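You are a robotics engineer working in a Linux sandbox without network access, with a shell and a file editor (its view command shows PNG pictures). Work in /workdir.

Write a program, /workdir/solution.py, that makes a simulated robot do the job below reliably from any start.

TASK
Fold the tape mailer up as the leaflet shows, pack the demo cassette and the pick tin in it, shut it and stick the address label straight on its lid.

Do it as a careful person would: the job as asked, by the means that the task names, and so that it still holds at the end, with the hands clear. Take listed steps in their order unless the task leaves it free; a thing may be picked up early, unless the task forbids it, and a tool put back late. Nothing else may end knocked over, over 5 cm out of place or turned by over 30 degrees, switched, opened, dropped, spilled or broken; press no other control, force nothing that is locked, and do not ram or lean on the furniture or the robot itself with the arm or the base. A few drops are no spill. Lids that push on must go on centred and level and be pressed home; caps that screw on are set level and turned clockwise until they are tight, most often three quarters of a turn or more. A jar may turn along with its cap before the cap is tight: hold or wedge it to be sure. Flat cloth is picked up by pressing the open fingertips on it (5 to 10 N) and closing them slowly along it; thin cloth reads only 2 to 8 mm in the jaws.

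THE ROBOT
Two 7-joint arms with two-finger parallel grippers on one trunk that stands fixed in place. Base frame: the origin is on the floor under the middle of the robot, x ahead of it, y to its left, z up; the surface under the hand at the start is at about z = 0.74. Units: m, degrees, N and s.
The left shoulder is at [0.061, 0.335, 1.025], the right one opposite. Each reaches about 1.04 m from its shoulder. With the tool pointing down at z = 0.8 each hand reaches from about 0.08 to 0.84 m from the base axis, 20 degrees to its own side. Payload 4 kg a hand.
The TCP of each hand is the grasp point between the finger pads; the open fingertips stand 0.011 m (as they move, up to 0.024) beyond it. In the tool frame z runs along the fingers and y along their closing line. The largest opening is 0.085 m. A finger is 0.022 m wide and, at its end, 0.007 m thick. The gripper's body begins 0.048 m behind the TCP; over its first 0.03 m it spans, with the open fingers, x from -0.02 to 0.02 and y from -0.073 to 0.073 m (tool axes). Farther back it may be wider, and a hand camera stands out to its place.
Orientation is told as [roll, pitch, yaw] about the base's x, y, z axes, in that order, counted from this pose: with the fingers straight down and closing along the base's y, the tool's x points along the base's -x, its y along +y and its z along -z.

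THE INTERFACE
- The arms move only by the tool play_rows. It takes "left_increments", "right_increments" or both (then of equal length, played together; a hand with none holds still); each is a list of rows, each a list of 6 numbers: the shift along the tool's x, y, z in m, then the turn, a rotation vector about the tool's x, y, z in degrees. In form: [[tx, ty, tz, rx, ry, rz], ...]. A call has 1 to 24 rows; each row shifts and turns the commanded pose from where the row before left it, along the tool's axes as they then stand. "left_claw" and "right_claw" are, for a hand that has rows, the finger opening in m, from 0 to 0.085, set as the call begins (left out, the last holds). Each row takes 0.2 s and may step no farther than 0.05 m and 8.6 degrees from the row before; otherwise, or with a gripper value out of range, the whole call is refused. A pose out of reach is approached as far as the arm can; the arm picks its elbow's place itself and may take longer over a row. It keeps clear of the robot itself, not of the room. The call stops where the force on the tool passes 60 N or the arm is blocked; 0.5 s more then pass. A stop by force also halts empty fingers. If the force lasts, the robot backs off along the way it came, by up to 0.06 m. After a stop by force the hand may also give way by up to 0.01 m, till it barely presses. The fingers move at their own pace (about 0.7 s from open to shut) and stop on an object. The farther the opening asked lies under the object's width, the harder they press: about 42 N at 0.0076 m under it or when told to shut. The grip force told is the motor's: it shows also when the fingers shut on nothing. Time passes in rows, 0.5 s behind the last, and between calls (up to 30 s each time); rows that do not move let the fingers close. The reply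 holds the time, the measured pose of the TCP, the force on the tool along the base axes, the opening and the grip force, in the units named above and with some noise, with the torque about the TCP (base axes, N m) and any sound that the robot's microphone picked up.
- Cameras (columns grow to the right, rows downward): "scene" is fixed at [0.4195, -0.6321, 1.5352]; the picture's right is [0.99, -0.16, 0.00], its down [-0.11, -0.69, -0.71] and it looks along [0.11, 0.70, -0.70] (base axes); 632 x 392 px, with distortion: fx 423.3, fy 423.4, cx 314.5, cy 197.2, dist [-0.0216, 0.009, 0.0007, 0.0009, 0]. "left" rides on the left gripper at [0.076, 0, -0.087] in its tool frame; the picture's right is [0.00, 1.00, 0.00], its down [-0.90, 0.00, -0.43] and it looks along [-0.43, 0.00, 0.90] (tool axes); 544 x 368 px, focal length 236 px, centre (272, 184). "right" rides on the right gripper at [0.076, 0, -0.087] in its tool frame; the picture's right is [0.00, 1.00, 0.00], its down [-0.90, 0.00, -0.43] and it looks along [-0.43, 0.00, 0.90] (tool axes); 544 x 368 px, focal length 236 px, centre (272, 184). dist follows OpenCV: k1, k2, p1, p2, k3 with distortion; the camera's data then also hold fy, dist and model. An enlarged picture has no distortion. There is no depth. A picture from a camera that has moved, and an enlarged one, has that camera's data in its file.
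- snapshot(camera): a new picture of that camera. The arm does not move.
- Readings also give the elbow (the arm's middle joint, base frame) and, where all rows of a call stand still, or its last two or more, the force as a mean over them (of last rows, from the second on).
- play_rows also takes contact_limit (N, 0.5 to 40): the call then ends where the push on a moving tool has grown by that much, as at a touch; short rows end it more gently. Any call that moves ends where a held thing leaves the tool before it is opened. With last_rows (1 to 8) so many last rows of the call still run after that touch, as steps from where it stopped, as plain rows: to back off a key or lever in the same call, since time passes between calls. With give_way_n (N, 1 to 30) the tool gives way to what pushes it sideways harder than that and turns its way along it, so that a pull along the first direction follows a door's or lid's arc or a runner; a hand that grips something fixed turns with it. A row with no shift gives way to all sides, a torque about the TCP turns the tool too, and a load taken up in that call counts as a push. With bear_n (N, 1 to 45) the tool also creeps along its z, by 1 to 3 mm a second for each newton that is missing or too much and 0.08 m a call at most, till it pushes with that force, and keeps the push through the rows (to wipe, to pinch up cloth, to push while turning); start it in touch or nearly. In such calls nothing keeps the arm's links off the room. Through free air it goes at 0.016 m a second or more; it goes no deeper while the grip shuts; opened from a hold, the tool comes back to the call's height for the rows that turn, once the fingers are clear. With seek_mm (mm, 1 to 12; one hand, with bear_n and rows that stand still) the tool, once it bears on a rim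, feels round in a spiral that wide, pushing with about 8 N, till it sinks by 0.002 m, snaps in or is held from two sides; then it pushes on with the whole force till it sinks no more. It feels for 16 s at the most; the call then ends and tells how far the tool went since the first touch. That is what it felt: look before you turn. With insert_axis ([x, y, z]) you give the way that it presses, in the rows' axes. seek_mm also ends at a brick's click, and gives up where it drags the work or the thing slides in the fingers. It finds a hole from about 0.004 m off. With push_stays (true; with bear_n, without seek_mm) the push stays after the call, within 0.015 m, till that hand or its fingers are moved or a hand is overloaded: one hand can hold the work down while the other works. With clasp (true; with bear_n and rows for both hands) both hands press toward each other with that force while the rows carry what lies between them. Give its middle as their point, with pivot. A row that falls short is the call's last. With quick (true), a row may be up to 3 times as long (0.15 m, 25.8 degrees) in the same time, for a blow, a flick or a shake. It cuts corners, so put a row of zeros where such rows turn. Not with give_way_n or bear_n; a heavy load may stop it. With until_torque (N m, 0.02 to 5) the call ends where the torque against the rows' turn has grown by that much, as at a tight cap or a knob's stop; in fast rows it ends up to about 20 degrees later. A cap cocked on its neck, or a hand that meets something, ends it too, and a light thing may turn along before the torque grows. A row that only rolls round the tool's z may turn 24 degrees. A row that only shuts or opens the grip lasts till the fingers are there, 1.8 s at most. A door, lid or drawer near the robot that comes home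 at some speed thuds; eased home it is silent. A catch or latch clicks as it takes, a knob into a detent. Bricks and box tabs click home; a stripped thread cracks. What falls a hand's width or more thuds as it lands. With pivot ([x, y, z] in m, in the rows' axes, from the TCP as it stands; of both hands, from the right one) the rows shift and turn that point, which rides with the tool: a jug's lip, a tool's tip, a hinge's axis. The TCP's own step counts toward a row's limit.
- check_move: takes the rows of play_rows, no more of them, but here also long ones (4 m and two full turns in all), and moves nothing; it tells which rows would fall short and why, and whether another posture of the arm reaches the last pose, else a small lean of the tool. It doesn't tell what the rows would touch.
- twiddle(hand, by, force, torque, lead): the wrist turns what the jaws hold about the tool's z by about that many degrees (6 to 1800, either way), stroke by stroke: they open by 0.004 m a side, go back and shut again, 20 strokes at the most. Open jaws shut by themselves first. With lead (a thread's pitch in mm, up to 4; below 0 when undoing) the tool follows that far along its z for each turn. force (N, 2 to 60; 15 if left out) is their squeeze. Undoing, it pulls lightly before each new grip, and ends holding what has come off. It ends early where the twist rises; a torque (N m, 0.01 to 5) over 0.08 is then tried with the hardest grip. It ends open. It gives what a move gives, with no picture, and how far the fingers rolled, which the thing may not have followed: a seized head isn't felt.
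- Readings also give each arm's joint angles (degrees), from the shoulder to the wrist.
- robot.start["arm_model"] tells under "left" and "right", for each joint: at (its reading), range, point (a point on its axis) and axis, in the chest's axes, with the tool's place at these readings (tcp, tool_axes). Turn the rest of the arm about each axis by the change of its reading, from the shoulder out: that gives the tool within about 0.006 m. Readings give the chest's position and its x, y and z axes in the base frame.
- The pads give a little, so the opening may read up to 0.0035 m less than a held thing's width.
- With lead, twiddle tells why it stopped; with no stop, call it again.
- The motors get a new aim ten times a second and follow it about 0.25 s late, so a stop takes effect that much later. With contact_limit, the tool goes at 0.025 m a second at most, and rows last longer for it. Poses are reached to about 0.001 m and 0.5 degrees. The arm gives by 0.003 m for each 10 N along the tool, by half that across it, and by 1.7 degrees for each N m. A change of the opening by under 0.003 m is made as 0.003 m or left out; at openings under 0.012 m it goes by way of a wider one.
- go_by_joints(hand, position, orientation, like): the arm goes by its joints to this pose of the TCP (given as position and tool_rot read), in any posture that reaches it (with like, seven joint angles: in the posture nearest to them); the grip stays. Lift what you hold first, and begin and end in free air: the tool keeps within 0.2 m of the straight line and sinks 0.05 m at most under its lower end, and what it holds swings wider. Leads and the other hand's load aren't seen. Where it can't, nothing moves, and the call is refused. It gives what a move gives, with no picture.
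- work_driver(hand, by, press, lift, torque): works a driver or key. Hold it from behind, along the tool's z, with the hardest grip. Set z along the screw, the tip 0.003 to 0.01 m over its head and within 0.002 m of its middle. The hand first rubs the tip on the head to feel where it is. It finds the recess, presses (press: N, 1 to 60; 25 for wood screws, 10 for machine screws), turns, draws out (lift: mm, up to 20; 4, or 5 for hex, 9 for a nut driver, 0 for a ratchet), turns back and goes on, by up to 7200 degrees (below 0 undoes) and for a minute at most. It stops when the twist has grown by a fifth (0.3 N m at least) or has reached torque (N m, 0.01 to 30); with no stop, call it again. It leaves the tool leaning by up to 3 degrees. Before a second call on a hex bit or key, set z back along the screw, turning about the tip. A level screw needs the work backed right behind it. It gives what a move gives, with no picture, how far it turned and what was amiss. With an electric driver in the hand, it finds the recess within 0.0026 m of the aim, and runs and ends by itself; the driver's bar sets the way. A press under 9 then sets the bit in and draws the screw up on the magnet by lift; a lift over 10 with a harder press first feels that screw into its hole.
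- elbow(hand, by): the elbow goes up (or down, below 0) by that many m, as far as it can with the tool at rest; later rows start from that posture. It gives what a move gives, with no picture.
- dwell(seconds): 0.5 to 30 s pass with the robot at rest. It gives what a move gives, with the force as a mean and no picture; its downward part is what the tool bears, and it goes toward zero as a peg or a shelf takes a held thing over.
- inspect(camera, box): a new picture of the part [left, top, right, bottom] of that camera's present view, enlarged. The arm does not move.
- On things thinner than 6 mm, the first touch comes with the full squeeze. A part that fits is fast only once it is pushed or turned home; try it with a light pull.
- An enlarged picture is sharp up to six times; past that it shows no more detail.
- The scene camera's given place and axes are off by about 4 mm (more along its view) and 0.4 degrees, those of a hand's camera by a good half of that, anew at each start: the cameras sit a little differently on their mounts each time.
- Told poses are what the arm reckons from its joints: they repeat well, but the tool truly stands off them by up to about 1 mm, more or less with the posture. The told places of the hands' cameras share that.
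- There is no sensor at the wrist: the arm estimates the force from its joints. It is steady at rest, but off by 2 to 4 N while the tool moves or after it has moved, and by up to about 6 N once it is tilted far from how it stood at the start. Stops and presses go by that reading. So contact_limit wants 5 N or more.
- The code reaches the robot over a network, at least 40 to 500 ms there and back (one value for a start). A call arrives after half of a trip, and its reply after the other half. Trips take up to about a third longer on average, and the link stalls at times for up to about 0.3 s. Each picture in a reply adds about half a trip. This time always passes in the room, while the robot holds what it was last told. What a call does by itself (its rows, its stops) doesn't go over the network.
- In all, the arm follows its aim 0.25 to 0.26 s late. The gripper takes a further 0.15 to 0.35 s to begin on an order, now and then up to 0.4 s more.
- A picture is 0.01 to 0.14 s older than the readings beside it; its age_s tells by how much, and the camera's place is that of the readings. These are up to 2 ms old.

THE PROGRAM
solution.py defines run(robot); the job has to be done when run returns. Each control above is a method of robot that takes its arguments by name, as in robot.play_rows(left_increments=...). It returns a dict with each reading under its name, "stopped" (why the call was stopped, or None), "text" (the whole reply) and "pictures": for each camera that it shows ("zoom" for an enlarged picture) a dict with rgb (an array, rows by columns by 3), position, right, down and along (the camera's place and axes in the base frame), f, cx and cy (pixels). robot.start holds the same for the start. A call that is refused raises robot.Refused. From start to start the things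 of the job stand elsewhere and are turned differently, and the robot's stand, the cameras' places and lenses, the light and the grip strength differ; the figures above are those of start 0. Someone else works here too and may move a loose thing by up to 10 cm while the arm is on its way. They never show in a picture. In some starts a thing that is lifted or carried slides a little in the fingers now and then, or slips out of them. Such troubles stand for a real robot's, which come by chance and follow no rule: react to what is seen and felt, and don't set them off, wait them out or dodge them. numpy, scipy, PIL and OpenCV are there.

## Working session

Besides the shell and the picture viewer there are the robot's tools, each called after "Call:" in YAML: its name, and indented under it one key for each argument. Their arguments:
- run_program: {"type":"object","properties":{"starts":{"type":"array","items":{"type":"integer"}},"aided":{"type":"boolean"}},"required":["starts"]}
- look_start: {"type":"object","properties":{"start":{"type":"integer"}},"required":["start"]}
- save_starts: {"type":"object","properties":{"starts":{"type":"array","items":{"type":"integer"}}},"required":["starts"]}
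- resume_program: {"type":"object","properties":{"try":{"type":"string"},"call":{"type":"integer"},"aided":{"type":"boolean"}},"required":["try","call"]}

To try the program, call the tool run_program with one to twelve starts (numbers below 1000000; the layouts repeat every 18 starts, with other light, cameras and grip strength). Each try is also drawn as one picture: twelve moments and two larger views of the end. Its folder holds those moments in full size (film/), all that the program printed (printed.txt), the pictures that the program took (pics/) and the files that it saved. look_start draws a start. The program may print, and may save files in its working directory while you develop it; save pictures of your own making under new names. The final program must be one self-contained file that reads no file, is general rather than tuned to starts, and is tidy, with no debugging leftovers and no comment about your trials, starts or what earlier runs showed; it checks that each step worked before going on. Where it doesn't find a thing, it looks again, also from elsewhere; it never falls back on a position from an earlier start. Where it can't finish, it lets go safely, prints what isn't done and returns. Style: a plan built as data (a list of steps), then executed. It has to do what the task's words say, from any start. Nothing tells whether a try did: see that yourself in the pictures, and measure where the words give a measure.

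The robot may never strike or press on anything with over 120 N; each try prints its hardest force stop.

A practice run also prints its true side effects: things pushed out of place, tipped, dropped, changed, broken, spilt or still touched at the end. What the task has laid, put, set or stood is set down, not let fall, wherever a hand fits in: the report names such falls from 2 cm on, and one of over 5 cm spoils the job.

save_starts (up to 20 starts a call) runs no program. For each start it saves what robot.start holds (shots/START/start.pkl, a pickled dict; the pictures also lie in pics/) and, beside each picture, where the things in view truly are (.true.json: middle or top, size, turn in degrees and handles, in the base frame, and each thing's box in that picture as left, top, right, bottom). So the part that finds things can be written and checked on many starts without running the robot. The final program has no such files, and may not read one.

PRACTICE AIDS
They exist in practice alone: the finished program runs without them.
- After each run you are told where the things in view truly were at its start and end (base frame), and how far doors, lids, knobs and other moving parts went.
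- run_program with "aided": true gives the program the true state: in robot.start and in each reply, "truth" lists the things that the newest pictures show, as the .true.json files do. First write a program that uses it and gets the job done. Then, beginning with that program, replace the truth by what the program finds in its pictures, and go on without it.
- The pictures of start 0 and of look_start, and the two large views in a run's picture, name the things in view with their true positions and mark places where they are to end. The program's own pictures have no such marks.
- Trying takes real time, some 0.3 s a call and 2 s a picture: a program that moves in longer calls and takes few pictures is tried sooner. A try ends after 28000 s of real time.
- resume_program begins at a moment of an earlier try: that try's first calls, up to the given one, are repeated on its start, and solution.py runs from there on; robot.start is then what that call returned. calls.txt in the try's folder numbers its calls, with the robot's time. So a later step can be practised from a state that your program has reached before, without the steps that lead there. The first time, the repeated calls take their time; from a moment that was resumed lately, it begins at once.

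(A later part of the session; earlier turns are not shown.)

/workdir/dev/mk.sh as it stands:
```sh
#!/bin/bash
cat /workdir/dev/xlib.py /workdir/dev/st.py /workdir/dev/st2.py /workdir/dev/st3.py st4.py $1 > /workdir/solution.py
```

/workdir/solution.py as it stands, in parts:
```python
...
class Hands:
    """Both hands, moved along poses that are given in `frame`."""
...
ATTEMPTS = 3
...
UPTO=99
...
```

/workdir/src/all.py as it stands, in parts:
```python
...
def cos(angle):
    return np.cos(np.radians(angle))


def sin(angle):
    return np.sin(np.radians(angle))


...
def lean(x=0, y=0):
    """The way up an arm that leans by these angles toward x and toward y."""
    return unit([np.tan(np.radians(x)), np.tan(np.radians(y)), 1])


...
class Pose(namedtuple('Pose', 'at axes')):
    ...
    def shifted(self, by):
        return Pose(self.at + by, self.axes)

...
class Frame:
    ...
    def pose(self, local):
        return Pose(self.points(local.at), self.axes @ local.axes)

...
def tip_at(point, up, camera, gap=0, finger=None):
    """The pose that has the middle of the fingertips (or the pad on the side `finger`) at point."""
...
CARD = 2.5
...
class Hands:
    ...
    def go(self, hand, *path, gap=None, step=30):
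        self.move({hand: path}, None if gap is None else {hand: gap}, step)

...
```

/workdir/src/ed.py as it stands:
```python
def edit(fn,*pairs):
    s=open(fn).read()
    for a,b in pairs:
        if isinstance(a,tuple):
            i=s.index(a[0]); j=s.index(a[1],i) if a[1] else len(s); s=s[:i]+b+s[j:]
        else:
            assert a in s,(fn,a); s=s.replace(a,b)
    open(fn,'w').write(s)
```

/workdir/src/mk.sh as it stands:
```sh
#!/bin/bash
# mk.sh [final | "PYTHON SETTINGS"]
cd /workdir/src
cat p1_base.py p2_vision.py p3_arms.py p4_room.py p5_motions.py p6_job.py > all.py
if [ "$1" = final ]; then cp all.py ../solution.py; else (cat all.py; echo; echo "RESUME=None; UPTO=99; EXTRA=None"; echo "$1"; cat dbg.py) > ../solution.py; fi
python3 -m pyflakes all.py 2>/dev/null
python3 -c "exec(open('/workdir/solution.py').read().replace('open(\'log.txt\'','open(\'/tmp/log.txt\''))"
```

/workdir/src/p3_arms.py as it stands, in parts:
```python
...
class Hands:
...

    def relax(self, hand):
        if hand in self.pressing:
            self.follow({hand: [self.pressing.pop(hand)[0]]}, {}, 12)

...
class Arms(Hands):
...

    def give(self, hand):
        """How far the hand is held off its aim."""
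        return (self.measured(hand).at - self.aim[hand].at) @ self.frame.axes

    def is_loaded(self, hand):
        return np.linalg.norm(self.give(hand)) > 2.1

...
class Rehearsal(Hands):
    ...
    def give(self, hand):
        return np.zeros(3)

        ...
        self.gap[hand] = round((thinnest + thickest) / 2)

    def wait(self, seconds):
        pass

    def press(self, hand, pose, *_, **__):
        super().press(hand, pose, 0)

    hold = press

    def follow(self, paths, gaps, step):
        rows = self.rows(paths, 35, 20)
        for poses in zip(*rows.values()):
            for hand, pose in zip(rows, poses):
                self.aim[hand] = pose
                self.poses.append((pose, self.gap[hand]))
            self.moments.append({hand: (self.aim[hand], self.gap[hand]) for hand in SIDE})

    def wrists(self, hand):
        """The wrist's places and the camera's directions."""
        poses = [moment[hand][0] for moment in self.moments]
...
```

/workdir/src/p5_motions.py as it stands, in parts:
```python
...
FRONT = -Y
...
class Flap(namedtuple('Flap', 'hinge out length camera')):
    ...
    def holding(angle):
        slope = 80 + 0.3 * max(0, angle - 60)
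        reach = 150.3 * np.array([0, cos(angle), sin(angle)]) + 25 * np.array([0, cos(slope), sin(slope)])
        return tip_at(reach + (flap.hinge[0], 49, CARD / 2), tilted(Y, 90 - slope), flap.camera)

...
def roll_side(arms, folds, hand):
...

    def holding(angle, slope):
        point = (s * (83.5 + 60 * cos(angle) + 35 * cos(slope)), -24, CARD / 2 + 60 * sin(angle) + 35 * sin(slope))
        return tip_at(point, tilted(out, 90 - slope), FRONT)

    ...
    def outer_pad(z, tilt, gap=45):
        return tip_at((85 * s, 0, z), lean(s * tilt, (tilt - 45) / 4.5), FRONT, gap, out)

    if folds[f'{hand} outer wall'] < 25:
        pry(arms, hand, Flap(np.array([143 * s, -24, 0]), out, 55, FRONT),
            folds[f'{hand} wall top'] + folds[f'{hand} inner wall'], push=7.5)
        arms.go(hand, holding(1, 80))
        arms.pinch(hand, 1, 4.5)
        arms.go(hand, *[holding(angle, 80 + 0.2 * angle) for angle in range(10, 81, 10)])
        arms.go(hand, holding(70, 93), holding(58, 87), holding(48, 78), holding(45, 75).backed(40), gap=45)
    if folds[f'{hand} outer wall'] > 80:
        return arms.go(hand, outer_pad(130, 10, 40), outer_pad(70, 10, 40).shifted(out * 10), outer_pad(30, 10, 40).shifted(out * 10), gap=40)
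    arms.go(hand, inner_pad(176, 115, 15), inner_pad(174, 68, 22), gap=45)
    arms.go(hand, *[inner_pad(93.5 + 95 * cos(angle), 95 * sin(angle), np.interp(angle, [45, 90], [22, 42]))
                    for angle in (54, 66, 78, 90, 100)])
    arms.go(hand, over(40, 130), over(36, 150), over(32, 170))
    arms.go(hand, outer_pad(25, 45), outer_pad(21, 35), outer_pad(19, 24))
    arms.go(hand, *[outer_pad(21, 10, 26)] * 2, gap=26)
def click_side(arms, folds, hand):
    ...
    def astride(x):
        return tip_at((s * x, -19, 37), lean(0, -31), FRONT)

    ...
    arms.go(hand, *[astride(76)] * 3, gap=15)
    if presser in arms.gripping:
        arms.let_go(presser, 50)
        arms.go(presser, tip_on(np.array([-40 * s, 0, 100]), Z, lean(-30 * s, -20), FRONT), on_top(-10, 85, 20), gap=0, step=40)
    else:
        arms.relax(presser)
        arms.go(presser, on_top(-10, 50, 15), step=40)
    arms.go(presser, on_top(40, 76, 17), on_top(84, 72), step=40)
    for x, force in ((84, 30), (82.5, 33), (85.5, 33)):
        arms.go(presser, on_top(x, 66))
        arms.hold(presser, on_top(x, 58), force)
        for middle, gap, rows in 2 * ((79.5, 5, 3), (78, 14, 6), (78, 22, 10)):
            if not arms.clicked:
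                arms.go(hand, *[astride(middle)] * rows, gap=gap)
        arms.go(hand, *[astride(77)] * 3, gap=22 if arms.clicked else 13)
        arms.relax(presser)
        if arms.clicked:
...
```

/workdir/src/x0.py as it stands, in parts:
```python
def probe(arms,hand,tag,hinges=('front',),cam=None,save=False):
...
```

```bash
cd /workdir && sed -n '/STEP 5/,$p' runs/084_start38/log.txt | cut -c1-220; sed -n '/STEP 5/,/STEP 9/p' runs/084_start44/log.txt | cut -c1-220; grep -h ARMS runs/084*/log.txt | sort | uniq -c | sort -k3n | head
```

```text
STEP 5 turn the left ears in call 109 t=196/422
  slide to [412.  132.  740.1] 90.0
   width left 2.9
  look#13 c117 q0.76 (411 133 90) err [ 0.5 -0.3] -0.3 front=84/? back=82/? LfrontE=0/-14 LbackE=-0/-10 RfrontE=1/-14 RbackE=-0/-10
  play c117 cost 0.11
   hold r F [ 0.9 -0.5 18.9] aim off [ -5.    4.6 -16.6]
  glance#14 c122 q0.67 (412 133 90) err [ 0.8 -0.7] -0.1 LfrontE=0/-14 RfrontE=1/-14 RbackE=-0/-10
  look#15 c138 q0.76 (411 132 90) err [ 1.2 -0.1] -0.2 front=77/? back=74/? LfrontE=85/87 LbackE=87/88 RfrontE=1/-14 RbackE=-0/-10
STEP 6 roll the left side over its ears call 138 t=255/546
  play c138 cost 0.14
   hold r F [-0.3  1.2 20. ] aim off [ -5.2   5.4 -15.2]
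  glance#16 c143 q0.74 (412 132 90) err [ 1.4 -0.6] -0.1 RfrontE=1/-14 RbackE=-0/-10
   give l [1.5 0.7 3. ]
   give l [ 3.4 -0.5  2.2]
   give l [ 4.2 -0.3  0.2]
   width left 3.2
   ARMS 146 44 44 click_side
   ARMS 146 44 44 click_side
   hold r F [ 1.1 -1.4 26.8] aim off [ -8.8   5.8 -26.2]
   ARMS 148 44 44 click_side
   ARMS 148 44 44 click_side
   hold r F [ 0.5 -0.5 30. ] aim off [-11.3   6.2 -28.6]
   ARMS 148 44 44 click_side
   ARMS 146 44 44 click_side
   hold r F [-0.9  0.5 32.3] aim off [ -8.4   4.7 -27.8]
   ARMS 145 44 44 click_side
  look#17 c207 q0.79 (414 138 90) err [ 1.1 -0.3] 0.3 front=84/? back=84/? Louter=51/51 Ltop=55/57 Linner=66/39 RfrontE=1/-14 RbackE=-0/-10
  play c207 cost 0.09
   hold r F [ 0.3  0.1 19.1] aim off [ -5.7   5.9 -18.3]
  glance#18 c212 q0.77 (415 138 90) err [ 0.4 -0.7] 0.4 Linner=67/39 RfrontE=1/-14 RbackE=-0/-10
   TEXT 220 stopped in row 5 (left hand): the held thing left the tool; the commanded pose is now the measured one
   ARMS 142 44 44 click_side
   ARMS 143 44 44 click_side
   ARMS 149 44 44 click_side
   hold r F [ 0.3 -0.1 27.1] aim off [ -9.4   5.9 -26.2]
   ARMS 144 44 44 click_side
   ARMS 145 44 44 click_side
   TEXT 239 stopped in row 5 (left hand): the held thing left the tool; the commanded pose is now the measured one
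   hold r F [2.1 0.5 0.3] aim off [-14.6  11.1 -30.6]
   TEXT 244 stopped in row 2 (left hand): the held thing left the tool; the commanded pose is now the measured one
   ARMS 146 44 44 click_side
   ARMS 145 44 44 click_side
   hold r F [-0.6 -1.3 -1.5] aim off [-13.6   8.6 -30.6]
   ARMS 144 44 44 click_side
  look#19 c270 q0.73 (413 202 87) err [0.9 0.1] -0.1 front=84/85 back=84/84 Louter=45/44 Ltop=52/55 Linner=57/47 RbackE=-0/-10
  play c270 cost 0.09
   hold r F [ 2.  -0.1 17.2] aim off [ -6.8   5.  -16.6]
  glance#20 c275 q0.72 (413 202 87) err [-0.1 -0.3] -0.1 RfrontE=1/-14 RbackE=-0/-10
   ARMS 147 44 44 click_side
   ARMS 147 44 44 click_side
   hold r F [-0.3 -0.3  2.5] aim off [-14.1   7.6 -28.4]
   ARMS 147 44 44 click_side
   ARMS 148 44 44 click_side
   hold r F [-0.  -1.1 -0.4] aim off [-15.5   7.  -30.6]
   ARMS 148 44 44 click_side
   ARMS 145 44 44 click_side
   hold r F [1.5 0.5 0.6] aim off [-13.5   7.3 -30.6]
   ARMS 146 44 44 click_side
  look#21 c328 q0.77 (419 273 67) err [ 0.2 -0.2] -0.4 front=83/? back=84/84 Louter=43/40 Ltop=21/44 Linner=74/54 RfrontE=1/-14
PRINT Gave up (it did not work in 3 attempts). Not done: roll the left side over its ears; turn the right ears in; roll the right side over its ears; pack the cassette; pack the pick tin; turn the left wing in; turn the 
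END call 328 real 1251
STEP 5 turn the left ears in call 125 t=220/490
  play c125 cost 0.11
   hold r F [-0.8 -0.1 17.9] aim off [ -3.6   7.3 -14.9]
  glance#15 c130 q0.67 (550 37 108) err [-0.8 -0. ] -0.4 LfrontE=1/-11 RfrontE=1/-11 RbackE=0/-9
  look#16 c146 q0.80 (550 36 108) err [-0.9  0.3] -0.5 front=74/? back=75/? LfrontE=83/88 LbackE=83/88 RfrontE=1/-11 RbackE=0/-9
STEP 6 roll the left side over its ears call 146 t=257/590
  play c146 cost 0.24
   hold r F [-0.   0.2 19.8] aim off [ -2.    7.3 -16.7]
  glance#17 c151 q0.79 (550 36 108) err [-0.6  0.5] -0.5 LfrontE=83/88 LbackE=84/88 RfrontE=1/-11 RbackE=0/-9
   give l [-0.2  0.8  3.9]
   give l [4.5 0.3 1.9]
   give l [ 3.3 -0.   1. ]
   width left 2.8
   TEXT 170 stopped in row 5 (left hand): the held thing left the tool; the commanded pose is now the measured one
   ARMS 144 44 44 click_side
   ARMS 144 44 44 click_side
   ARMS 149 44 44 click_side
   TEXT 178 stopped in row 4 (left hand): the held thing left the tool; the commanded pose is now the measured one
   ARMS 149 44 44 click_side
   ARMS 149 44 44 click_side
   hold r F [ 1.  -0.5 28.5] aim off [ -3.7   6.7 -24.7]
   TEXT 185 heard: click
   ARMS 146 44 44 click_side
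  look#18 c195 q0.72 (553 33 108) err [-1.7 -0.2] -0.5 front=76/? back=87/? LfrontE=83/89 LbackE=84/89 Louter=88/90 Ltop=90/82 Linner=91/97 RfrontE=1/-11 RbackE=0/-9
STEP 7 turn the right ears in call 195 t=337/763
  play c195 cost 0.12
   width left 9.7
  glance#19 c200 q0.82 (552 33 108) err [-1.   0.1] -0.3 front=76/88 LfrontE=83/90 LbackE=84/90 Ltop=90/82 Linner=91/99
  look#20 c217 q0.91 (553 32 108) err [-0.7  0.3] -0.3 front=87/? back=88/? LfrontE=83/89 LbackE=84/89 Ltop=90/80 Linner=91/99 RfrontE=82/92 RbackE=84/93
STEP 8 roll the right side over its ears call 217 t=376/850
  slide to [508.  -24.  739.8] 90.0
   width left 9.7
  look#21 c225 q0.91 (508 -24 90) err [-1.1 -0. ] 0.1 front=87/? back=89/? LfrontE=83/89 LbackE=84/89 Ltop=90/78 Linner=91/101 RfrontE=82/92 RbackE=84/93
  play c225 cost 1.32
   width left 9.7
  glance#22 c230 q0.87 (507 -26 90) err [-1.1  0.7] -0.1 LfrontE=83/90 LbackE=84/90 Ltop=90/78 Linner=91/102
   give r [0.3 0.3 3.3]
   give r [-3.5 -0.3  1.8]
   give r [-3.5 -0.2  0.3]
   width right 2.8
   ARMS 144 44 44 click_side
   ARMS 144 44 44 click_side
   TEXT 255 stopped in row 4 (right hand): the held thing left the tool; the commanded pose is now the measured one
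   hold l F [ 0.1  0.1 30.4] aim off [  5.4   6.2 -23.3]
   TEXT 262 heard: click
   ARMS 145 44 44 click_side
  look#23 c272 q0.81 (510 -24 91) err [0.3 0.5] -0.3 front=88/? back=89/? LbackE=84/89 Ltop=90/76 Linner=91/103 RbackE=84/89 Router=88/90 Rtop=90/82 Rinner=91/98
STEP 9 pack the cassette call 272 t=460/1039
      1    ARMS 126 12 29 roll_side
      1    ARMS 128 12 29 recover
      1    ARMS 142 44 44 click_side
      3    ARMS 143 44 44 click_side
      9    ARMS 144 44 44 click_side
      8    ARMS 145 44 44 click_side
     11    ARMS 146 44 44 click_side
      4    ARMS 147 44 44 click_side
      6    ARMS 148 44 44 click_side
      7    ARMS 149 44 44 click_side
```

```bash
cd /workdir/src && cat x0.py; echo ------; cat x2.py; grep -h -A40 "STEP 6" ../runs/083*/log.txt | cut -c1-200 | head -60; grep -A8 -h "STEP 6\|STEP 8" ../runs/084_start4[19]/log.txt | grep "glance\|hold"
```

```text
def probe(arms,hand,tag,hinges=('front',),cam=None,save=False):
    if isinstance(arms,Rehearsal): return
    _S['fresh']={}
    for c in ([cam] if cam else SIDE):
        r=arms.robot.snapshot(camera=c); im=r['pictures'][c]['rgb']
    tf=_true_folds(); m=_S['fresh'].get('tape mailer'); out=[]
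    for h in ([hand] if hand else SIDE):
        q=arms.measured(h); tip=(q.at+q.axes[:,2]*tip_length(arms.width(h))-arms.frame.origin)@arms.frame.axes
        out+=[h[0],tip,'F',np.round(arms.force(h)@arms.frame.axes).astype(int),'w%.1f'%arms.width(h)]
    log(*[' '.join(str(x).split()) for x in ['P',tag,*out,[round(tf[h]) if h in tf else '?' for h in hinges],'' if m is None else ((np.array(m['centre'])*1000-arms.frame.origin)@arms.frame.axes)[:2]]])
------
RESUME=('078_start38',6); UPTO=6; ATTEMPTS=1
def _c(arms, folds, hand):
    s, presser = SIDE[hand], OTHER[hand]
    P=partial(probe,arms,None,hinges=('left outer wall','left wall top','left inner wall','front','back'))
    def astride(x):
        return tip_at((s * x, -19, 37), lean(0, -31), FRONT)
    def on_top(x, z, forward=13):
        return tip_on(np.array([s * x, 13, z]), Z, lean(-48 * s, -forward), FRONT)
    arms.go(hand, tip_at((72 * s, -4, 28), lean(0, -12), FRONT), astride(71), gap=28)
    arms.go(hand, *[astride(76)] * 3, gap=15)
    arms.relax(presser)
    arms.go(presser, on_top(-10, 50, 15), step=40)
    arms.go(presser, on_top(40, 76, 17), on_top(84, 72), on_top(84, 66), step=40); P('over')
    arms.clicked = False
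    arms.hold(presser, on_top(84, 58), 30); P('press')
    for middle, gap in ((79.5, 5), (78, 14), (79.5, 5), (78, 14), (79.5, 5), (78,22)):
        if not arms.clicked:
            arms.go(hand, *[astride(middle)] * 3, gap=gap); P(gap)
    arms.relax(presser); P('relax')
    arms.go(presser, on_top(83, 68), on_top(60, 70, 17), on_top(0, 80, 24), on_top(-80, 100, 24))
    if arms.clicked: arms.go(hand, *[astride(80)] * 3, astride(80).backed(90), gap=30)
    else: arms.go(hand, *[astride(90)] * 3, astride(90).backed(90), gap=70)
click_side.__code__=_c.__code__
STEP 6 roll the left side over its ears call 138 t=258/1
  play c138 cost 0.14
   hold r F [ 0.6  0.1 20. ] aim off [ -4.7   4.8 -14. ]
  glance#16 c143 q0.74 (413 131 90) err [ 1.1 -0.6] 0.2 RfrontE=0/-12 RbackE=-0/-10
   give l [-0.1  0.9  3.1]
   give l [3.3 0.1 2.2]
   give l [4.  0.2 0.2]
   width left 2.9
P over l [ 75.6 -18.3 37.6] F [1 0 3] w17.6 r [84.5 14.5 72.2] F [ 0 -2 -1] w0.0 [90, 31, 128, 80, 80] [-0.1 -0.4]
   TEXT 169 stopped in row 4 (left hand): the held thing left the tool; the commanded pose is now the measured one
   hold r F [ 1.5 -1.  28.3] aim off [ -7.6   6.1 -23.9]
P press l [ 78.1 -17.9 37.2] F [-2 -1 1] w15.1 r [83. 16.3 60.8] F [ 1 -3 27] w0.0 [90, 73, 100, 80, 80] [-2.1 -0.4]
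P 5 l [ 77.7 -18.6 37.3] F [-3 2 1] w11.2 r [83. 16.3 61. ] F [ 1 -4 28] w0.0 [90, 70, 110, 80, 80] [-2.1 -0.4]
P 14 l [ 78.8 -19.3 37.6] F [0 0 2] w13.7 r [82.5 16.3 60.7] F [ 1 -3 27] w0.0 [90, 75, 104, 81, 80] [-2.1 -0.4]
P 5 l [ 78.8 -19.2 37.5] F [-3 -2 2] w9.7 r [82.8 16.4 60.5] F [ 2 -3 27] w0.0 [90, 76, 104, 81, 81] [-2.1 -0.4]
P 14 l [ 78.6 -19. 37.9] F [-1 -2 2] w13.7 r [82.5 16.4 60.5] F [ 1 -3 27] w0.0 [90, 78, 101, 81, 81] [-2.1 -0.4]
P 5 l [ 78.5 -19. 36.6] F [-3 0 2] w9.7 r [82.7 16.4 60.3] F [ 2 -3 26] w0.0 [90, 79, 101, 81, 81] [-2.1 -0.4]
P 22 l [ 78.9 -19. 37.3] F [0 1 1] w21.6 r [82.5 16.4 60.3] F [ 0 -2 27] w0.0 [90, 82, 98, 87, 86] [-2.1 -0.4]
P relax l [ 79.1 -19.3 37. ] F [0 1 0] w21.6 r [82.8 12.8 69.7] F [-1 -2 0] w0.0 [90, 82, 97, 88, 88] [-3.1 -0.4]
  look#17 c202 q0.80 (415 134 91) err [-0.3 -0.1] 0.4 front=87/? back=88/? LfrontE=82/89 LbackE=82/89 Louter=91/90 Ltop=41/82 Linner=67/97 RfrontE=0/-12 RbackE=-0/-10
PRINT Gave up (it did not work in 1 attempts). Not done: roll the left side over its ears; turn the right ears in; roll the right side over its ears; pack the cassette; pack the pick tin; turn the lef
END call 202 real 178
   hold r F [ 1.2 -1.3 20.1] aim off [ -5.8   3.1 -14.4]
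  glance#16 c142 q0.68 (411 48 82) err [-1.3  0.4] -0.1 LfrontE=85/89 RfrontE=1/-12 RbackE=0/-8
  glance#21 c219 q0.90 (412 116 90) err [-2.   1.3] 0.5 LfrontE=85/90
   hold r F [-0.2 -0.2 20.9] aim off [ -3.4   5.8 -15.7]
  glance#17 c151 q0.78 (484 25 98) err [-1.2  1.1] -0.2 LfrontE=85/87 RfrontE=-0/-8 RbackE=-1/-6
  glance#22 c239 q0.75 (495 93 73) err [-1.6  0.3] -0.5 LfrontE=85/90
```

```bash
cd /workdir/src
cat > x2.py <<'E'
RESUME=('084_start38',6); UPTO=6; ATTEMPTS=1
_go=Hands.go
def _g(s,hand,*path,gap=None,step=30):
    fr=sys._getframe(1).f_code.co_name
    if isinstance(s,Arms) and fr=='roll_side' and len(path)>1 and path[0]is not path[1]:
        for k,p in enumerate(path):
            _go(s,hand,p,gap=gap,step=step)
            if k%2==len(path)%2-1 or k==len(path)-1 or len(path)<6: probe(s,hand,'L%d.%d'%(sys._getframe(1).f_lineno,k),('left outer wall','left wall top','left inner wall','front','back'),cam='scene')
        return
    _go(s,hand,*path,gap=gap,step=step)
    if isinstance(s,Arms) and fr in('roll_side','click_side','square_walls'): probe(s,hand,'%s%d'%(fr[0],sys._getframe(1).f_lineno),('left outer wall','left wall top','left inner wall','front','back'),cam='scene')
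Hands.go=_g
E
./mk.sh "$(cat x0.py x2.py; echo 'import sys')"; grep -n "^def roll_side" ../solution.py
```

```text
1000:def roll_side(arms, folds, hand):
```

Call:
resume_program:
  try: "084_start38"
  call: 138
  aided: true

```text
start 38: the program ran to its end; ended at 423 s after 139 calls; force stops 0; side effects: none; picture: runs/085_start38/film.png
truly, at the start (base frame, m): tape mailer middle [0.472, 0.202, 0.742], turned -119.0 degrees; demo cassette middle [0.554, 0.484, 0.786], turned -57.0 degrees; tape mailer inside top [0.475, 0.2, 0.743], turned -119.0 degrees; pick tin middle [0.496, 0.445, 0.76], turned -57.0 degrees; address label middle [0.497, -0.214, 0.816], turned -98.0 degrees; tape mailer right inner wall middle [0.388, 0.052, 0.742], turned to -0.0 degrees (shut 90.0, open 0.0); tape mailer right wall top middle [0.403, 0.078, 0.742], turned to -0.0 degrees (shut 90.0, open 0.0); order board middle [0.529, 0.467, 0.752], turned -57.0 degrees; tape mailer right outer wall middle [0.418, 0.105, 0.742], turned to -0.0 degrees (shut 90.0, open 0.0); tape mailer right back ear middle [0.488, 0.077, 0.742], turned to -0.0 degrees (shut 90.0, open 0.0); tape mailer right front ear middle [0.357, 0.15, 0.742], turned to 0.0 degrees (shut 90.0, open 0.0); red synthesizer lead middle [0.696, 0.615, 0.75]; tape mailer right lid wing middle [0.559, 0.048, 0.742], turned to 0.0 degrees (shut 90.0, open 0.0); tape mailer left inner wall middle [0.555, 0.352, 0.741], turned to -0.0 degrees (shut 90.0, open 0.0); yellow synthesizer lead middle [0.697, 0.673, 0.75]; tape mailer back wall middle [0.539, 0.165, 0.742], turned to -0.0 degrees (shut 90.0, open 0.0)
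truly, at the end (base frame, m): tape mailer middle [0.414, 0.137, 0.741], turned 91.0 degrees; demo cassette middle [0.556, 0.484, 0.786], turned -55.0 degrees; tape mailer inside top [0.41, 0.137, 0.743], turned 91.0 degrees; pick tin middle [0.499, 0.444, 0.76], turned -55.0 degrees; address label middle [0.497, -0.214, 0.816], turned -98.0 degrees; tape mailer right lid wing middle [0.349, 0.228, 0.843], turned to 1.3 degrees (shut 90.0, open 0.0); tape mailer left lid wing middle [0.351, 0.044, 0.843], turned to 0.1 degrees (shut 90.0, open 0.0); tape mailer tuck flap middle [0.349, 0.136, 0.912], turned to 25.4 degrees (shut 90.0, open 0.0); tape mailer right inner wall middle [0.413, 0.228, 0.802], turned to 50.7 degrees (shut 90.0, open 0.0); tape mailer lid middle [0.35, 0.136, 0.843], turned to -0.9 degrees (shut 90.0, open 0.0); tape mailer right wall top middle [0.413, 0.253, 0.788], turned to 54.4 degrees (shut 90.0, open 0.0); tape mailer left back ear middle [0.359, 0.035, 0.767], turned to -9.7 degrees (shut 90.0, open 0.0); tape mailer right back ear middle [0.381, 0.217, 0.77], turned to 86.6 degrees (shut 90.0, open 0.0); tape mailer right outer wall middle [0.413, 0.237, 0.763], turned to 51.3 degrees (shut 90.0, open 0.0); tape mailer left inner wall middle [0.417, -0.035, 0.742], turned to -0.0 degrees (shut 90.0, open 0.0); tape mailer right front ear middle [0.443, 0.218, 0.769], turned to 87.0 degrees (shut 90.0, open 0.0)
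truly, parts that move: tape mailer right inner wall turns from 90 (shut) to 0 (open) degrees: -0 at the start, -0 to 87.5 on the way, 50.7 at the end; tape mailer right wall top turns from 90 (shut) to 0 (open) degrees: -0 at the start, -0 to 94.8 on the way, 54.4 at the end; tape mailer right outer wall turns from 90 (shut) to 0 (open) degrees: -0 at the start, -0.1 to 90.6 on the way, 51.3 at the end; tape mailer right back ear turns from 90 (shut) to 0 (open) degrees: -0 at the start, -27 to 151.9 on the way, 86.6 at the end; tape mailer right front ear turns from 90 (shut) to 0 (open) degrees: 0 at the start, -33.4 to 152.3 on the way, 87 at the end; tape mailer right lid wing turns from 90 (shut) to 0 (open) degrees: 0 at the start, 0 to 1.5 on the way, 1.3 at the end; tape mailer left inner wall turns from 90 (shut) to 0 (open) degrees: -0 at the start, -0 to -0 on the way, -0 at the end; tape mailer back wall turns from 90 (shut) to 0 (open) degrees: -0 at the start, -0 to 147.9 on the way, 82 at the end
Gave up (it did not work in 1 attempts). Not done: roll the left side over its ears; turn the right ears in; roll the right side over its ears; pack the cassette; pack the pick tin; turn the left wing in; turn the right wing in; bend the tuck flap; shut the lid; stick the label on
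```

```bash
cd /workdir; dev/L | grep -v ARMS | cut -c1-150
```

```text
== 085_start38
STEP 6 roll the left side over its ears call 138 t=256/431
  play c138 cost 0.14
   hold r F [ 0.  -1.1 18.4] aim off [ -5.8   3.1 -15.1]
  glance#16 c143 q0.77 (411 132 90) err [ 1.2 -0.3] -0.2 RfrontE=1/-14 RbackE=-0/-10
P s997 l [161.2 95.4 99.9] F [-3 0 2] w0.0 ['?', '?', '?', 85, 84] [-1.2 0.3]
   give l [1.4 0.1 3. ]
   give l [ 3.7 -0.5  2.3]
   give l [ 4.2 -0.3 -0.2]
P r1022 l [150.4 -24. 37.5] F [0 1 1] w29.9 [10, 38, 10, 85, 84] [-1.2 0.3]
   width left 3.2
P L1024.7 l [ 91.1 -24.5 94.6] F [ 1 -2 -6] w3.2 [78, 12, 3, 85, 84] [ 0.8 -0.7]
P L1025.0 l [102.3 -24.7 95.3] F [-1 -1 2] w44.6 [52, 24, 8, 85, 84] [-0.2 0.3]
P L1025.1 l [117.3 -23.9 89.4] F [0 0 2] w44.6 [43, 25, 9, 85, 84] [-0.2 0.3]
P L1025.2 l [131.9 -25.1 82.8] F [-1 0 2] w44.6 [38, 24, 9, 85, 84] [-0.2 0.3]
P L1025.3 l [147. -23.9 118.4] F [-1 -1 1] w44.6 ['?', 24, 9, 85, 84] [-0.2 0.3]
P L1028.0 l [197.8 -2.1 107.5] F [-3 1 3] w44.6 ['?', 24, 9, 85, 84] [-0.2 0.3]
P L1028.1 l [195.7 -1.9 58.6] F [-1 0 0] w44.6 [38, 24, 9, 85, 84] [-0.2 0.3]
P L1029.0 l [170. -1.8 66.2] F [0 2 2] w44.6 [41, 24, 9, 85, 84] [-0.2 0.3]
P L1029.1 l [152.3 -2.3 74.2] F [-1 1 2] w44.6 [50, 25, 9, 85, 84] [-0.2 0.3]
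P L1029.2 l [131.5 -2.7 79. ] F [-2 0 2] w44.6 [59, 29, 10, 85, 84] [-0.2 0.3]
P L1029.3 l [111.1 -2.6 79. ] F [-2 -1 3] w44.6 [67, 33, 12, 85, 84] [-0.2 0.3]
P L1029.4 l [93.8 -2. 77.4] F [-2 0 3] w44.6 [75, 36, 13, 85, 84] [-0.2 0.3]
P L1031.0 l [73.7 -0.5 72.3] F [-2 -1 4] w45.4 [86, 38, 14, 85, 84] [-0.2 0.3]
P L1031.1 l [67.9 -0.4 60.2] F [-1 0 5] w45.7 [90, 46, 17, 85, 84] [-0.2 0.3]
P L1031.2 l [68.1 -0.3 48.1] F [-1 1 8] w45.7 [91, 61, 20, 85, 84] [-0.2 -0.7]
P L1032.0 l [68.4 -0.1 40.7] F [-2 1 6] w45.4 [89, 76, 20, 85, 84] [-0.2 -0.7]
P L1032.1 l [67.3 -0.4 34.3] F [-3 0 5] w45.4 [90, 91, 18, 85, 84] [-0.2 -0.7]
P L1032.2 l [64.5 0.2 28.1] F [-2 0 4] w45.4 [90, 94, 28, 85, 84] [-0.2 -0.7]
P r1033 l [72.8 -0.4 22.4] F [0 0 2] w24.5 [90, 95, 61, 85, 85] [-0.2 -0.7]
P c1046 l [ 71.1 -20. 37.7] F [ 1 -1 1] w28.4 [89, 93, 49, 85, 84] [-0.2 -0.7]
P c1047 l [ 76.3 -19.4 36.4] F [-3 0 1] w18.0 [89, 93, 68, 85, 84] [-0.2 -0.7]
P c1053 r [-9.6 14.2 57.2] F [ 1 -1 0] w0.0 [89, 93, 69, 85, 84] [ 0.8 -1.7]
P c1054 r [84.6 14.3 77.9] F [ 0 -1 0] w0.0 [89, 93, 69, 85, 84] [ 0.8 -1.7]
P c1056 r [84.4 14.4 71.8] F [-2 -2 -2] w0.0 [89, 93, 69, 85, 84] [ 0.8 -1.7]
   hold r F [-0.2 -0.3 29.1] aim off [ -7.3   4.6 -25.7]
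P c1060 l [ 77.5 -19.6 36.3] F [-4 -1 2] w17.6 [89, 93, 69, 85, 84] [ 0.8 -1.7]
P c1060 l [ 77.5 -19.5 36.5] F [-3 -2 2] w17.6 [89, 93, 69, 85, 84] [ 0.8 -1.7]
P c1060 l [ 78.9 -19.2 37.4] F [-1 -1 2] w22.0 [89, 93, 69, 85, 84] [ 0.8 -1.7]
P c1060 l [ 77.8 -19.6 37.5] F [-5 1 1] w17.3 [89, 93, 69, 85, 84] [ 0.8 -1.7]
P c1060 l [ 77.8 -19.5 37.5] F [-2 3 4] w17.3 [89, 93, 69, 85, 84] [ 0.8 -1.7]
P c1060 l [ 79.1 -19.6 37.3] F [-1 0 1] w21.6 [89, 93, 69, 85, 84] [ 0.8 -1.7]
P c1061 l [ 77.5 -19.3 37.5] F [-3 1 5] w17.6 [89, 93, 69, 85, 84] [ 0.8 -1.7]
P c1056 r [83.3 14.1 72. ] F [ 0 -3 -1] w0.0 [89, 93, 69, 85, 84] [ 0.8 -1.7]
   hold r F [-0.4  0.9  2.8] aim off [-14.5   9.  -30.6]
P c1060 l [ 80.6 -20. 37.7] F [0 1 4] w16.6 [89, 87, 77, 85, 83] [ 2.8 -1.7]
P c1060 l [ 79.9 -20. 37.6] F [0 2 6] w16.9 [89, 87, 77, 85, 83] [ 2.8 -1.7]
P c1060 l [ 79. -19.8 36.8] F [ 1 -1 2] w22.7 [88, 88, 67, 85, 83] [4.8 0.3]
P c1060 l [ 80.5 -19.6 36.8] F [0 1 4] w15.1 [89, 80, 88, 85, 82] [ 2.8 -1.7]
P c1060 l [ 79.1 -19.9 36.9] F [2 0 0] w15.8 [89, 83, 84, 85, 82] [ 1.8 -2.7]
P c1060 l [ 79.1 -20.1 37. ] F [1 1 0] w21.6 [88, 83, 76, 85, 82] [ 3.8 -0.7]
P c1061 l [ 78.4 -19.6 36.8] F [ 1 -1 1] w15.8 [89, 81, 87, 85, 82] [ 0.8 -0.7]
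P c1056 r [85.9 14.5 72. ] F [ 0 -2 -1] w0.0 [89, 80, 87, 85, 82] [-0.2 -1.7]
   hold r F [ 0.9 -0.9 30.7] aim off [-10.1   5.3 -27.1]
P c1060 l [ 78.1 -19.7 36.5] F [-4 -2 1] w15.1 [89, 81, 87, 85, 82] [-0.2 -1.7]
P c1060 l [ 78.3 -19.7 37.3] F [-3 0 2] w14.8 [89, 81, 87, 85, 82] [-0.2 -1.7]
P c1060 l [ 79.2 -19.5 37. ] F [ 0 -2 2] w22.0 [89, 81, 87, 85, 82] [-0.2 -1.7]
P c1060 l [ 78.1 -19.5 37.1] F [-4 -1 2] w15.1 [89, 81, 87, 85, 82] [-0.2 -1.7]
P c1060 l [ 78. -19.5 36.7] F [-3 -2 1] w15.1 [89, 81, 87, 85, 82] [-0.2 -1.7]
P c1060 l [ 78.8 -19.5 37. ] F [-2 0 1] w22.0 [89, 81, 87, 85, 82] [-0.2 -1.7]
P c1061 l [ 78.1 -19.3 37.1] F [-3 -1 1] w15.1 [89, 81, 87, 85, 82] [-0.2 -1.7]
P c1065 r [-80.5 13.9 106.5] F [-1 -2 0] w0.0 [89, 81, 87, 85, '?'] [ 0.8 -2.7]
P c1066 l [ 81.9 -62.2 107.8] F [1 1 1] w85.3 [51, 54, 51, 85, '?'] [ 4.8 -2.7]
  look#17 c277 q0.78 (415 137 91) err [ 0.3 -0.5] -0.2 front=84/? back=82/? Louter=52/51 Ltop=60/54 Linner=67/51 RfrontE=1/-14 RbackE=-0/-10
PRINT Gave up (it did not work in 1 attempts). Not done: roll the left side over its ears; turn the right ears in; roll the right side over its ears; 
END call 277 real 841
```

```bash
cd /workdir/src
python3 - <<'E'
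from ed import edit
edit('p5_motions.py',
("""    def astride(x):
        return tip_at((s * x, -19, 37), lean(0, -31), FRONT)
""","""    def astride(x, z=37):
        return tip_at((s * x, -19, z), lean(0, -31), FRONT)
"""),
("""lean(0, -12), FRONT), astride(71), gap=28)
    arms.go(hand, *[astride(76)] * 3, gap=15)
""","""lean(0, -12), FRONT), astride(71, 28), gap=28)
    arms.go(hand, astride(89), astride(89), step=5)       # rising, so that the tab does not jam on the base
    arms.go(hand, *[astride(77)] * 3, gap=13)
"""),
("((84, 30), (82.5, 33), (85.5, 33))","((84, 30), (85.5, 38), (84, 38))"))
E
sed -i "s/if isinstance(s,Arms) and fr=='roll_side' and/if False and/; s/fr in('roll_side','click_side','square_walls')/fr in('click_side',)/" x2.py
./mk.sh "$(cat x0.py x2.py; echo 'import sys')"
```

```text
(no output)
```

Call:
resume_program:
  try: "084_start38"
  call: 138
  aided: true

```text
start 38: the program ran to its end; ended at 398 s after 101 calls; force stops 0; side effects: none; picture: runs/086_start38/film.png
truly, at the start (base frame, m): tape mailer middle [0.472, 0.202, 0.742], turned -119.0 degrees; demo cassette middle [0.554, 0.484, 0.786], turned -57.0 degrees; tape mailer inside top [0.475, 0.2, 0.743], turned -119.0 degrees; pick tin middle [0.496, 0.445, 0.76], turned -57.0 degrees; address label middle [0.497, -0.214, 0.816], turned -98.0 degrees; tape mailer right inner wall middle [0.388, 0.052, 0.742], turned to -0.0 degrees (shut 90.0, open 0.0); tape mailer right wall top middle [0.403, 0.078, 0.742], turned to -0.0 degrees (shut 90.0, open 0.0); order board middle [0.529, 0.467, 0.752], turned -57.0 degrees; tape mailer right outer wall middle [0.418, 0.105, 0.742], turned to -0.0 degrees (shut 90.0, open 0.0); tape mailer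 right back ear middle [0.488, 0.077, 0.742], turned to -0.0 degrees (shut 90.0, open 0.0); tape mailer right front ear middle [0.357, 0.15, 0.742], turned to 0.0 degrees (shut 90.0, open 0.0); red synthesizer lead middle [0.696, 0.615, 0.75]; tape mailer right lid wing middle [0.559, 0.048, 0.742], turned to 0.0 degrees (shut 90.0, open 0.0); tape mailer left inner wall middle [0.555, 0.352, 0.741], turned to -0.0 degrees (shut 90.0, open 0.0); yellow synthesizer lead middle [0.697, 0.673, 0.75]; tape mailer back wall middle [0.539, 0.165, 0.742], turned to -0.0 degrees (shut 90.0, open 0.0)
truly, at the end (base frame, m): tape mailer middle [0.412, 0.137, 0.741], turned 90.0 degrees; demo cassette middle [0.556, 0.484, 0.786], turned -55.0 degrees; tape mailer inside top [0.408, 0.137, 0.743], turned 90.0 degrees; pick tin middle [0.499, 0.444, 0.76], turned -55.0 degrees; address label middle [0.497, -0.214, 0.816], turned -98.0 degrees; tape mailer right lid wing middle [0.353, 0.229, 0.844], turned to 1.3 degrees (shut 90.0, open 0.0); tape mailer left lid wing middle [0.353, 0.045, 0.844], turned to 0.1 degrees (shut 90.0, open 0.0); tape mailer tuck flap middle [0.357, 0.137, 0.913], turned to 25.4 degrees (shut 90.0, open 0.0); tape mailer right inner wall middle [0.412, 0.231, 0.805], turned to 39.9 degrees (shut 90.0, open 0.0); tape mailer lid middle [0.353, 0.137, 0.843], turned to 0.6 degrees (shut 90.0, open 0.0); tape mailer right wall top middle [0.412, 0.255, 0.787], turned to 55.6 degrees (shut 90.0, open 0.0); tape mailer left back ear middle [0.357, 0.037, 0.767], turned to -9.7 degrees (shut 90.0, open 0.0); tape mailer right back ear middle [0.381, 0.218, 0.77], turned to 87.4 degrees (shut 90.0, open 0.0); tape mailer right outer wall middle [0.412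, 0.238, 0.763], turned to 50.7 degrees (shut 90.0, open 0.0); tape mailer left inner wall middle [0.412, -0.034, 0.742], turned to -0.0 degrees (shut 90.0, open 0.0); tape mailer left wall top middle [0.412, -0.004, 0.742], turned to -0.0 degrees (shut 90.0, open 0.0)
truly, parts that move: tape mailer right inner wall turns from 90 (shut) to 0 (open) degrees: -0 at the start, -0 to 70.1 on the way, 39.9 at the end; tape mailer right wall top turns from 90 (shut) to 0 (open) degrees: -0 at the start, -0 to 94.6 on the way, 55.6 at the end; tape mailer right outer wall turns from 90 (shut) to 0 (open) degrees: -0 at the start, -0 to 90.4 on the way, 50.7 at the end; tape mailer right back ear turns from 90 (shut) to 0 (open) degrees: -0 at the start, -0 to 90 on the way, 87.4 at the end; tape mailer right front ear turns from 90 (shut) to 0 (open) degrees: 0 at the start, 0 to 90 on the way, 87 at the end; tape mailer right lid wing turns from 90 (shut) to 0 (open) degrees: 0 at the start, 0 to 1.4 on the way, 1.3 at the end; tape mailer left inner wall turns from 90 (shut) to 0 (open) degrees: -0 at the start, -0 to -0 on the way, -0 at the end; tape mailer back wall turns from 90 (shut) to 0 (open) degrees: -0 at the start, -0 to 84.8 on the way, 84.7 at the end
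Gave up (it did not work in 1 attempts). Not done: roll the left side over its ears; turn the right ears in; roll the right side over its ears; pack the cassette; pack the pick tin; turn the left wing in; turn the right wing in; bend the tuck flap; shut the lid; stick the label on
```

```bash
cd /workdir; dev/L | grep -v ARMS | cut -c1-150
```

```text
== 086_start38
STEP 6 roll the left side over its ears call 138 t=256/1
  play c138 cost 0.14
   hold r F [ 1.   1.1 18.8] aim off [ -4.8   5.6 -14.8]
  glance#16 c143 q0.76 (412 132 90) err [ 0.4 -0.6] -0.1 RfrontE=1/-14 RbackE=-0/-10
   give l [2.  0.7 3.2]
   give l [ 3.8 -0.6  2.3]
   give l [ 4.6 -0.3 -0.4]
   width left 3.2
P c1046 l [ 71.9 -18.7 29.1] F [1 1 2] w26.6 [89, 94, 58, 85, 85] [-0.4 0.6]
P c1047 l [ 84.2 -18.6 36.9] F [-10 0 0] w28.4 [89, 94, 68, 85, 85] [1.6 0.6]
P c1048 l [ 78.2 -19.3 36.9] F [ 1 -2 1] w18.0 [89, 93, 68, 85, 85] [1.6 0.6]
P c1054 r [-9.1 12.9 57.5] F [ 0 -3 0] w0.0 [89, 92, 70, 85, 85] [0.6 0.6]
P c1055 r [84.8 13.4 78.4] F [ 0 -1 0] w0.0 [89, 92, 70, 85, 85] [0.6 0.6]
P c1057 r [84.7 14.4 71.5] F [-1 -1 -1] w0.0 [89, 92, 70, 85, 85] [0.6 0.6]
   hold r F [-1.6  0.4 29.1] aim off [ -8.2   3.9 -26.3]
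P c1061 l [ 78. -19. 36.9] F [-3 -3 2] w17.3 [89, 93, 70, 85, 84] [0.6 0.6]
P c1061 l [ 78. -18.9 37. ] F [-2 -1 3] w17.3 [89, 93, 70, 85, 84] [0.6 0.6]
P c1061 l [ 78.8 -19.1 36.9] F [-1 -1 1] w21.6 [89, 93, 69, 85, 84] [0.6 0.6]
P c1061 l [ 77.9 -19. 37.1] F [-3 -2 1] w17.3 [89, 93, 69, 85, 84] [0.6 0.6]
P c1061 l [ 78. -18.9 37.1] F [-2 0 4] w17.3 [89, 93, 69, 85, 84] [0.6 0.6]
P c1061 l [ 78.7 -18.9 36.7] F [0 1 1] w21.6 [89, 93, 69, 85, 84] [0.6 0.6]
P c1062 l [ 78. -19.3 36.8] F [-1 -1 4] w17.6 [89, 93, 69, 85, 84] [0.6 0.6]
P c1057 r [86.1 14.4 72.2] F [-1 1 -2] w0.0 [89, 93, 69, 85, 84] [1.6 0.6]
   hold r F [-0.7 -1.8 37.2] aim off [-11.9   5.8 -32.5]
P c1061 l [ 78.9 -19.5 37.1] F [-2 -2 4] w17.6 [89, 93, 69, 85, 84] [1.6 0.6]
P c1061 l [ 78.9 -19.5 37.1] F [-1 -3 4] w17.3 [89, 93, 69, 85, 84] [1.6 0.6]
P c1061 l [ 79.4 -18.8 36.2] F [ 0 -1 1] w21.6 [89, 93, 68, 85, 84] [1.6 0.6]
P c1061 l [ 78.5 -18.4 36.3] F [-3 -2 0] w17.6 [89, 94, 68, 85, 84] [1.6 0.6]
P c1061 l [ 78.5 -18.4 36.4] F [-3 0 3] w17.6 [89, 94, 68, 85, 84] [1.6 0.6]
P c1061 l [ 79.1 -19.1 36.4] F [0 0 1] w22.0 [89, 94, 68, 85, 84] [1.6 0.6]
P c1062 l [ 78.5 -18.8 36.6] F [1 0 3] w18.0 [89, 94, 68, 85, 84] [1.6 0.6]
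P c1057 r [84.2 14.2 71.8] F [-1 -3 -1] w0.0 [89, 93, 69, 85, 84] [1.6 0.6]
   hold r F [-0.5  0.7 38.3] aim off [ -9.5   6.8 -33.7]
P c1061 l [ 78.4 -18.8 36.6] F [-2 1 4] w18.0 [89, 94, 68, 85, 84] [1.6 0.6]
P c1061 l [ 78.5 -18.8 36.7] F [-1 0 4] w17.6 [89, 94, 68, 85, 85] [1.6 0.6]
P c1061 l [ 79.1 -18.8 36.1] F [ 0 -1 1] w22.0 [89, 94, 68, 85, 85] [1.6 0.6]
P c1061 l [ 78.4 -18.8 36.3] F [-3 -1 1] w18.0 [89, 94, 67, 85, 85] [1.6 0.6]
P c1061 l [ 78.4 -18.7 36.4] F [-2 -1 1] w18.0 [89, 94, 67, 85, 85] [1.6 0.6]
P c1061 l [ 79.1 -18.9 36.9] F [ 0 -1 1] w22.3 [89, 94, 67, 85, 85] [1.6 0.6]
P c1062 l [ 78.3 -19.4 36. ] F [ 1 -3 2] w18.0 [89, 94, 67, 85, 85] [1.6 0.6]
P c1066 r [-79.5 13.3 107.2] F [-2 -1 -3] w0.0 [89, 93, 69, 85, '?'] [1.6 0.6]
P c1067 l [ 81.1 -61.8 106.9] F [0 0 3] w85.3 [51, 56, 40, 85, '?'] [ 4.6 -0.4]
  look#17 c239 q0.79 (412 138 90) err [ 1.2 -0.3] 0.2 front=84/? back=84/? Louter=51/51 Ltop=52/56 Linner=67/40 RfrontE=1/-14 RbackE=-0/-10
PRINT Gave up (it did not work in 1 attempts). Not done: roll the left side over its ears; turn the right ears in; roll the right side over its ears; 
END call 239 real 333
```

```bash
cd /workdir/src
python3 - <<'E'
from ed import edit
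edit('p5_motions.py',
("""    def astride(x, z=37):
        return tip_at((s * x, -19, z), lean(0, -31), FRONT)
""","""    def astride(x):
        return tip_at((s * x, -19, 37), lean(0, -31), FRONT)
"""),
("""astride(71, 28), gap=28)
    arms.go(hand, astride(89), astride(89), step=5)       # rising, so that the tab does not jam on the base
    arms.go(hand, *[astride(77)] * 3, gap=13)
""","""astride(71), gap=28)
    arms.go(hand, *[astride(76)] * 3, gap=15)
"""),
("""    def holding(angle, slope):
        point = (s * (83.5 + 60 * cos(angle) + 35 * cos(slope)), -24, CARD / 2 + 60 * sin(angle) + 35 * sin(slope))
""","""    def holding(angle, slope, r=35):
        point = (s * (83.5 + 61 * cos(angle) + r * cos(slope)), -24, CARD / 2 + 60 * sin(angle) + r * sin(slope))
"""),
("""        arms.go(hand, *[holding(angle, 80 + 0.2 * angle) for angle in range(10, 81, 10)])
""","""        r = 35                     # bear down on the inner wall, so that its own crease takes the bend
        for slope in (90, 98, 98):
            arms.go(hand, *[holding(0, slope, r).shifted(Z * -18)] * 2, step=10)
            r += arms.give(hand)[2] - 18
        arms.go(hand, *[holding(angle, 96, r) for angle in range(0, 81, 10)])
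"""))
edit('p3_arms.py',
("""    def give(self, hand):
        return np.zeros(3)

    force = give
""","""    def give(self, hand):
        return Z * max(0, -self.aim[hand].at[2])

    def force(self, hand):
        return np.zeros(3)
"""))
E
cat > x2.py <<'E'
RESUME=('084_start38',6); UPTO=6; ATTEMPTS=1
_go=Hands.go
def _g(s,hand,*path,gap=None,step=30):
    fr=sys._getframe(1).f_code.co_name
    _go(s,hand,*path,gap=gap,step=step)
    if isinstance(s,Arms) and fr in('roll_side','click_side') and hand=='left' and not s.clicked: probe(s,hand,'%s%d'%(fr[0],sys._getframe(1).f_lineno),('left outer wall','left wall top','left inner wall','front','back'),cam='scene')
Hands.go=_g
E
git diff --stat 2>/dev/null; python3 - <<'E'
from ed import edit
edit('p3_arms.py',
("""    def give(self, hand):
        return Z * max(0, -self.aim[hand].at[2])

    def force(self, hand):
        return np.zeros(3)
""","""    def give(self, hand):
        return np.zeros(3)

    force = give
"""))
edit('p5_motions.py',
("""            arms.go(hand, *[holding(0, slope, r).shifted(Z * -18)] * 2, step=10)
            r += arms.give(hand)[2] - 18
""","""            r -= arms.bear(hand, holding(0, slope, r), 18)
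"""))
edit('p3_arms.py',
("""    def relax(self, hand):""","""    def bear(self, hand, pose, depth):
        \"\"\"Aim under a pose, and tell how far the hand sinks below it.\"\"\"
        self.go(hand, *[pose.shifted(Z * -depth)] * 2, step=10)
        return depth - self.give(hand)[2]

    def relax(self, hand):"""),
("""    hold = press
""","""    hold = press

    def bear(self, hand, pose, depth):
        return super().bear(hand, pose, 0)
"""))
E
sed -i "s/fr in('roll_side','click_side')/fr in('roll_side','click_side','bear')/" x2.py
./mk.sh "$(cat x0.py x2.py; echo 'import sys')"
```

```text
(no output)
```

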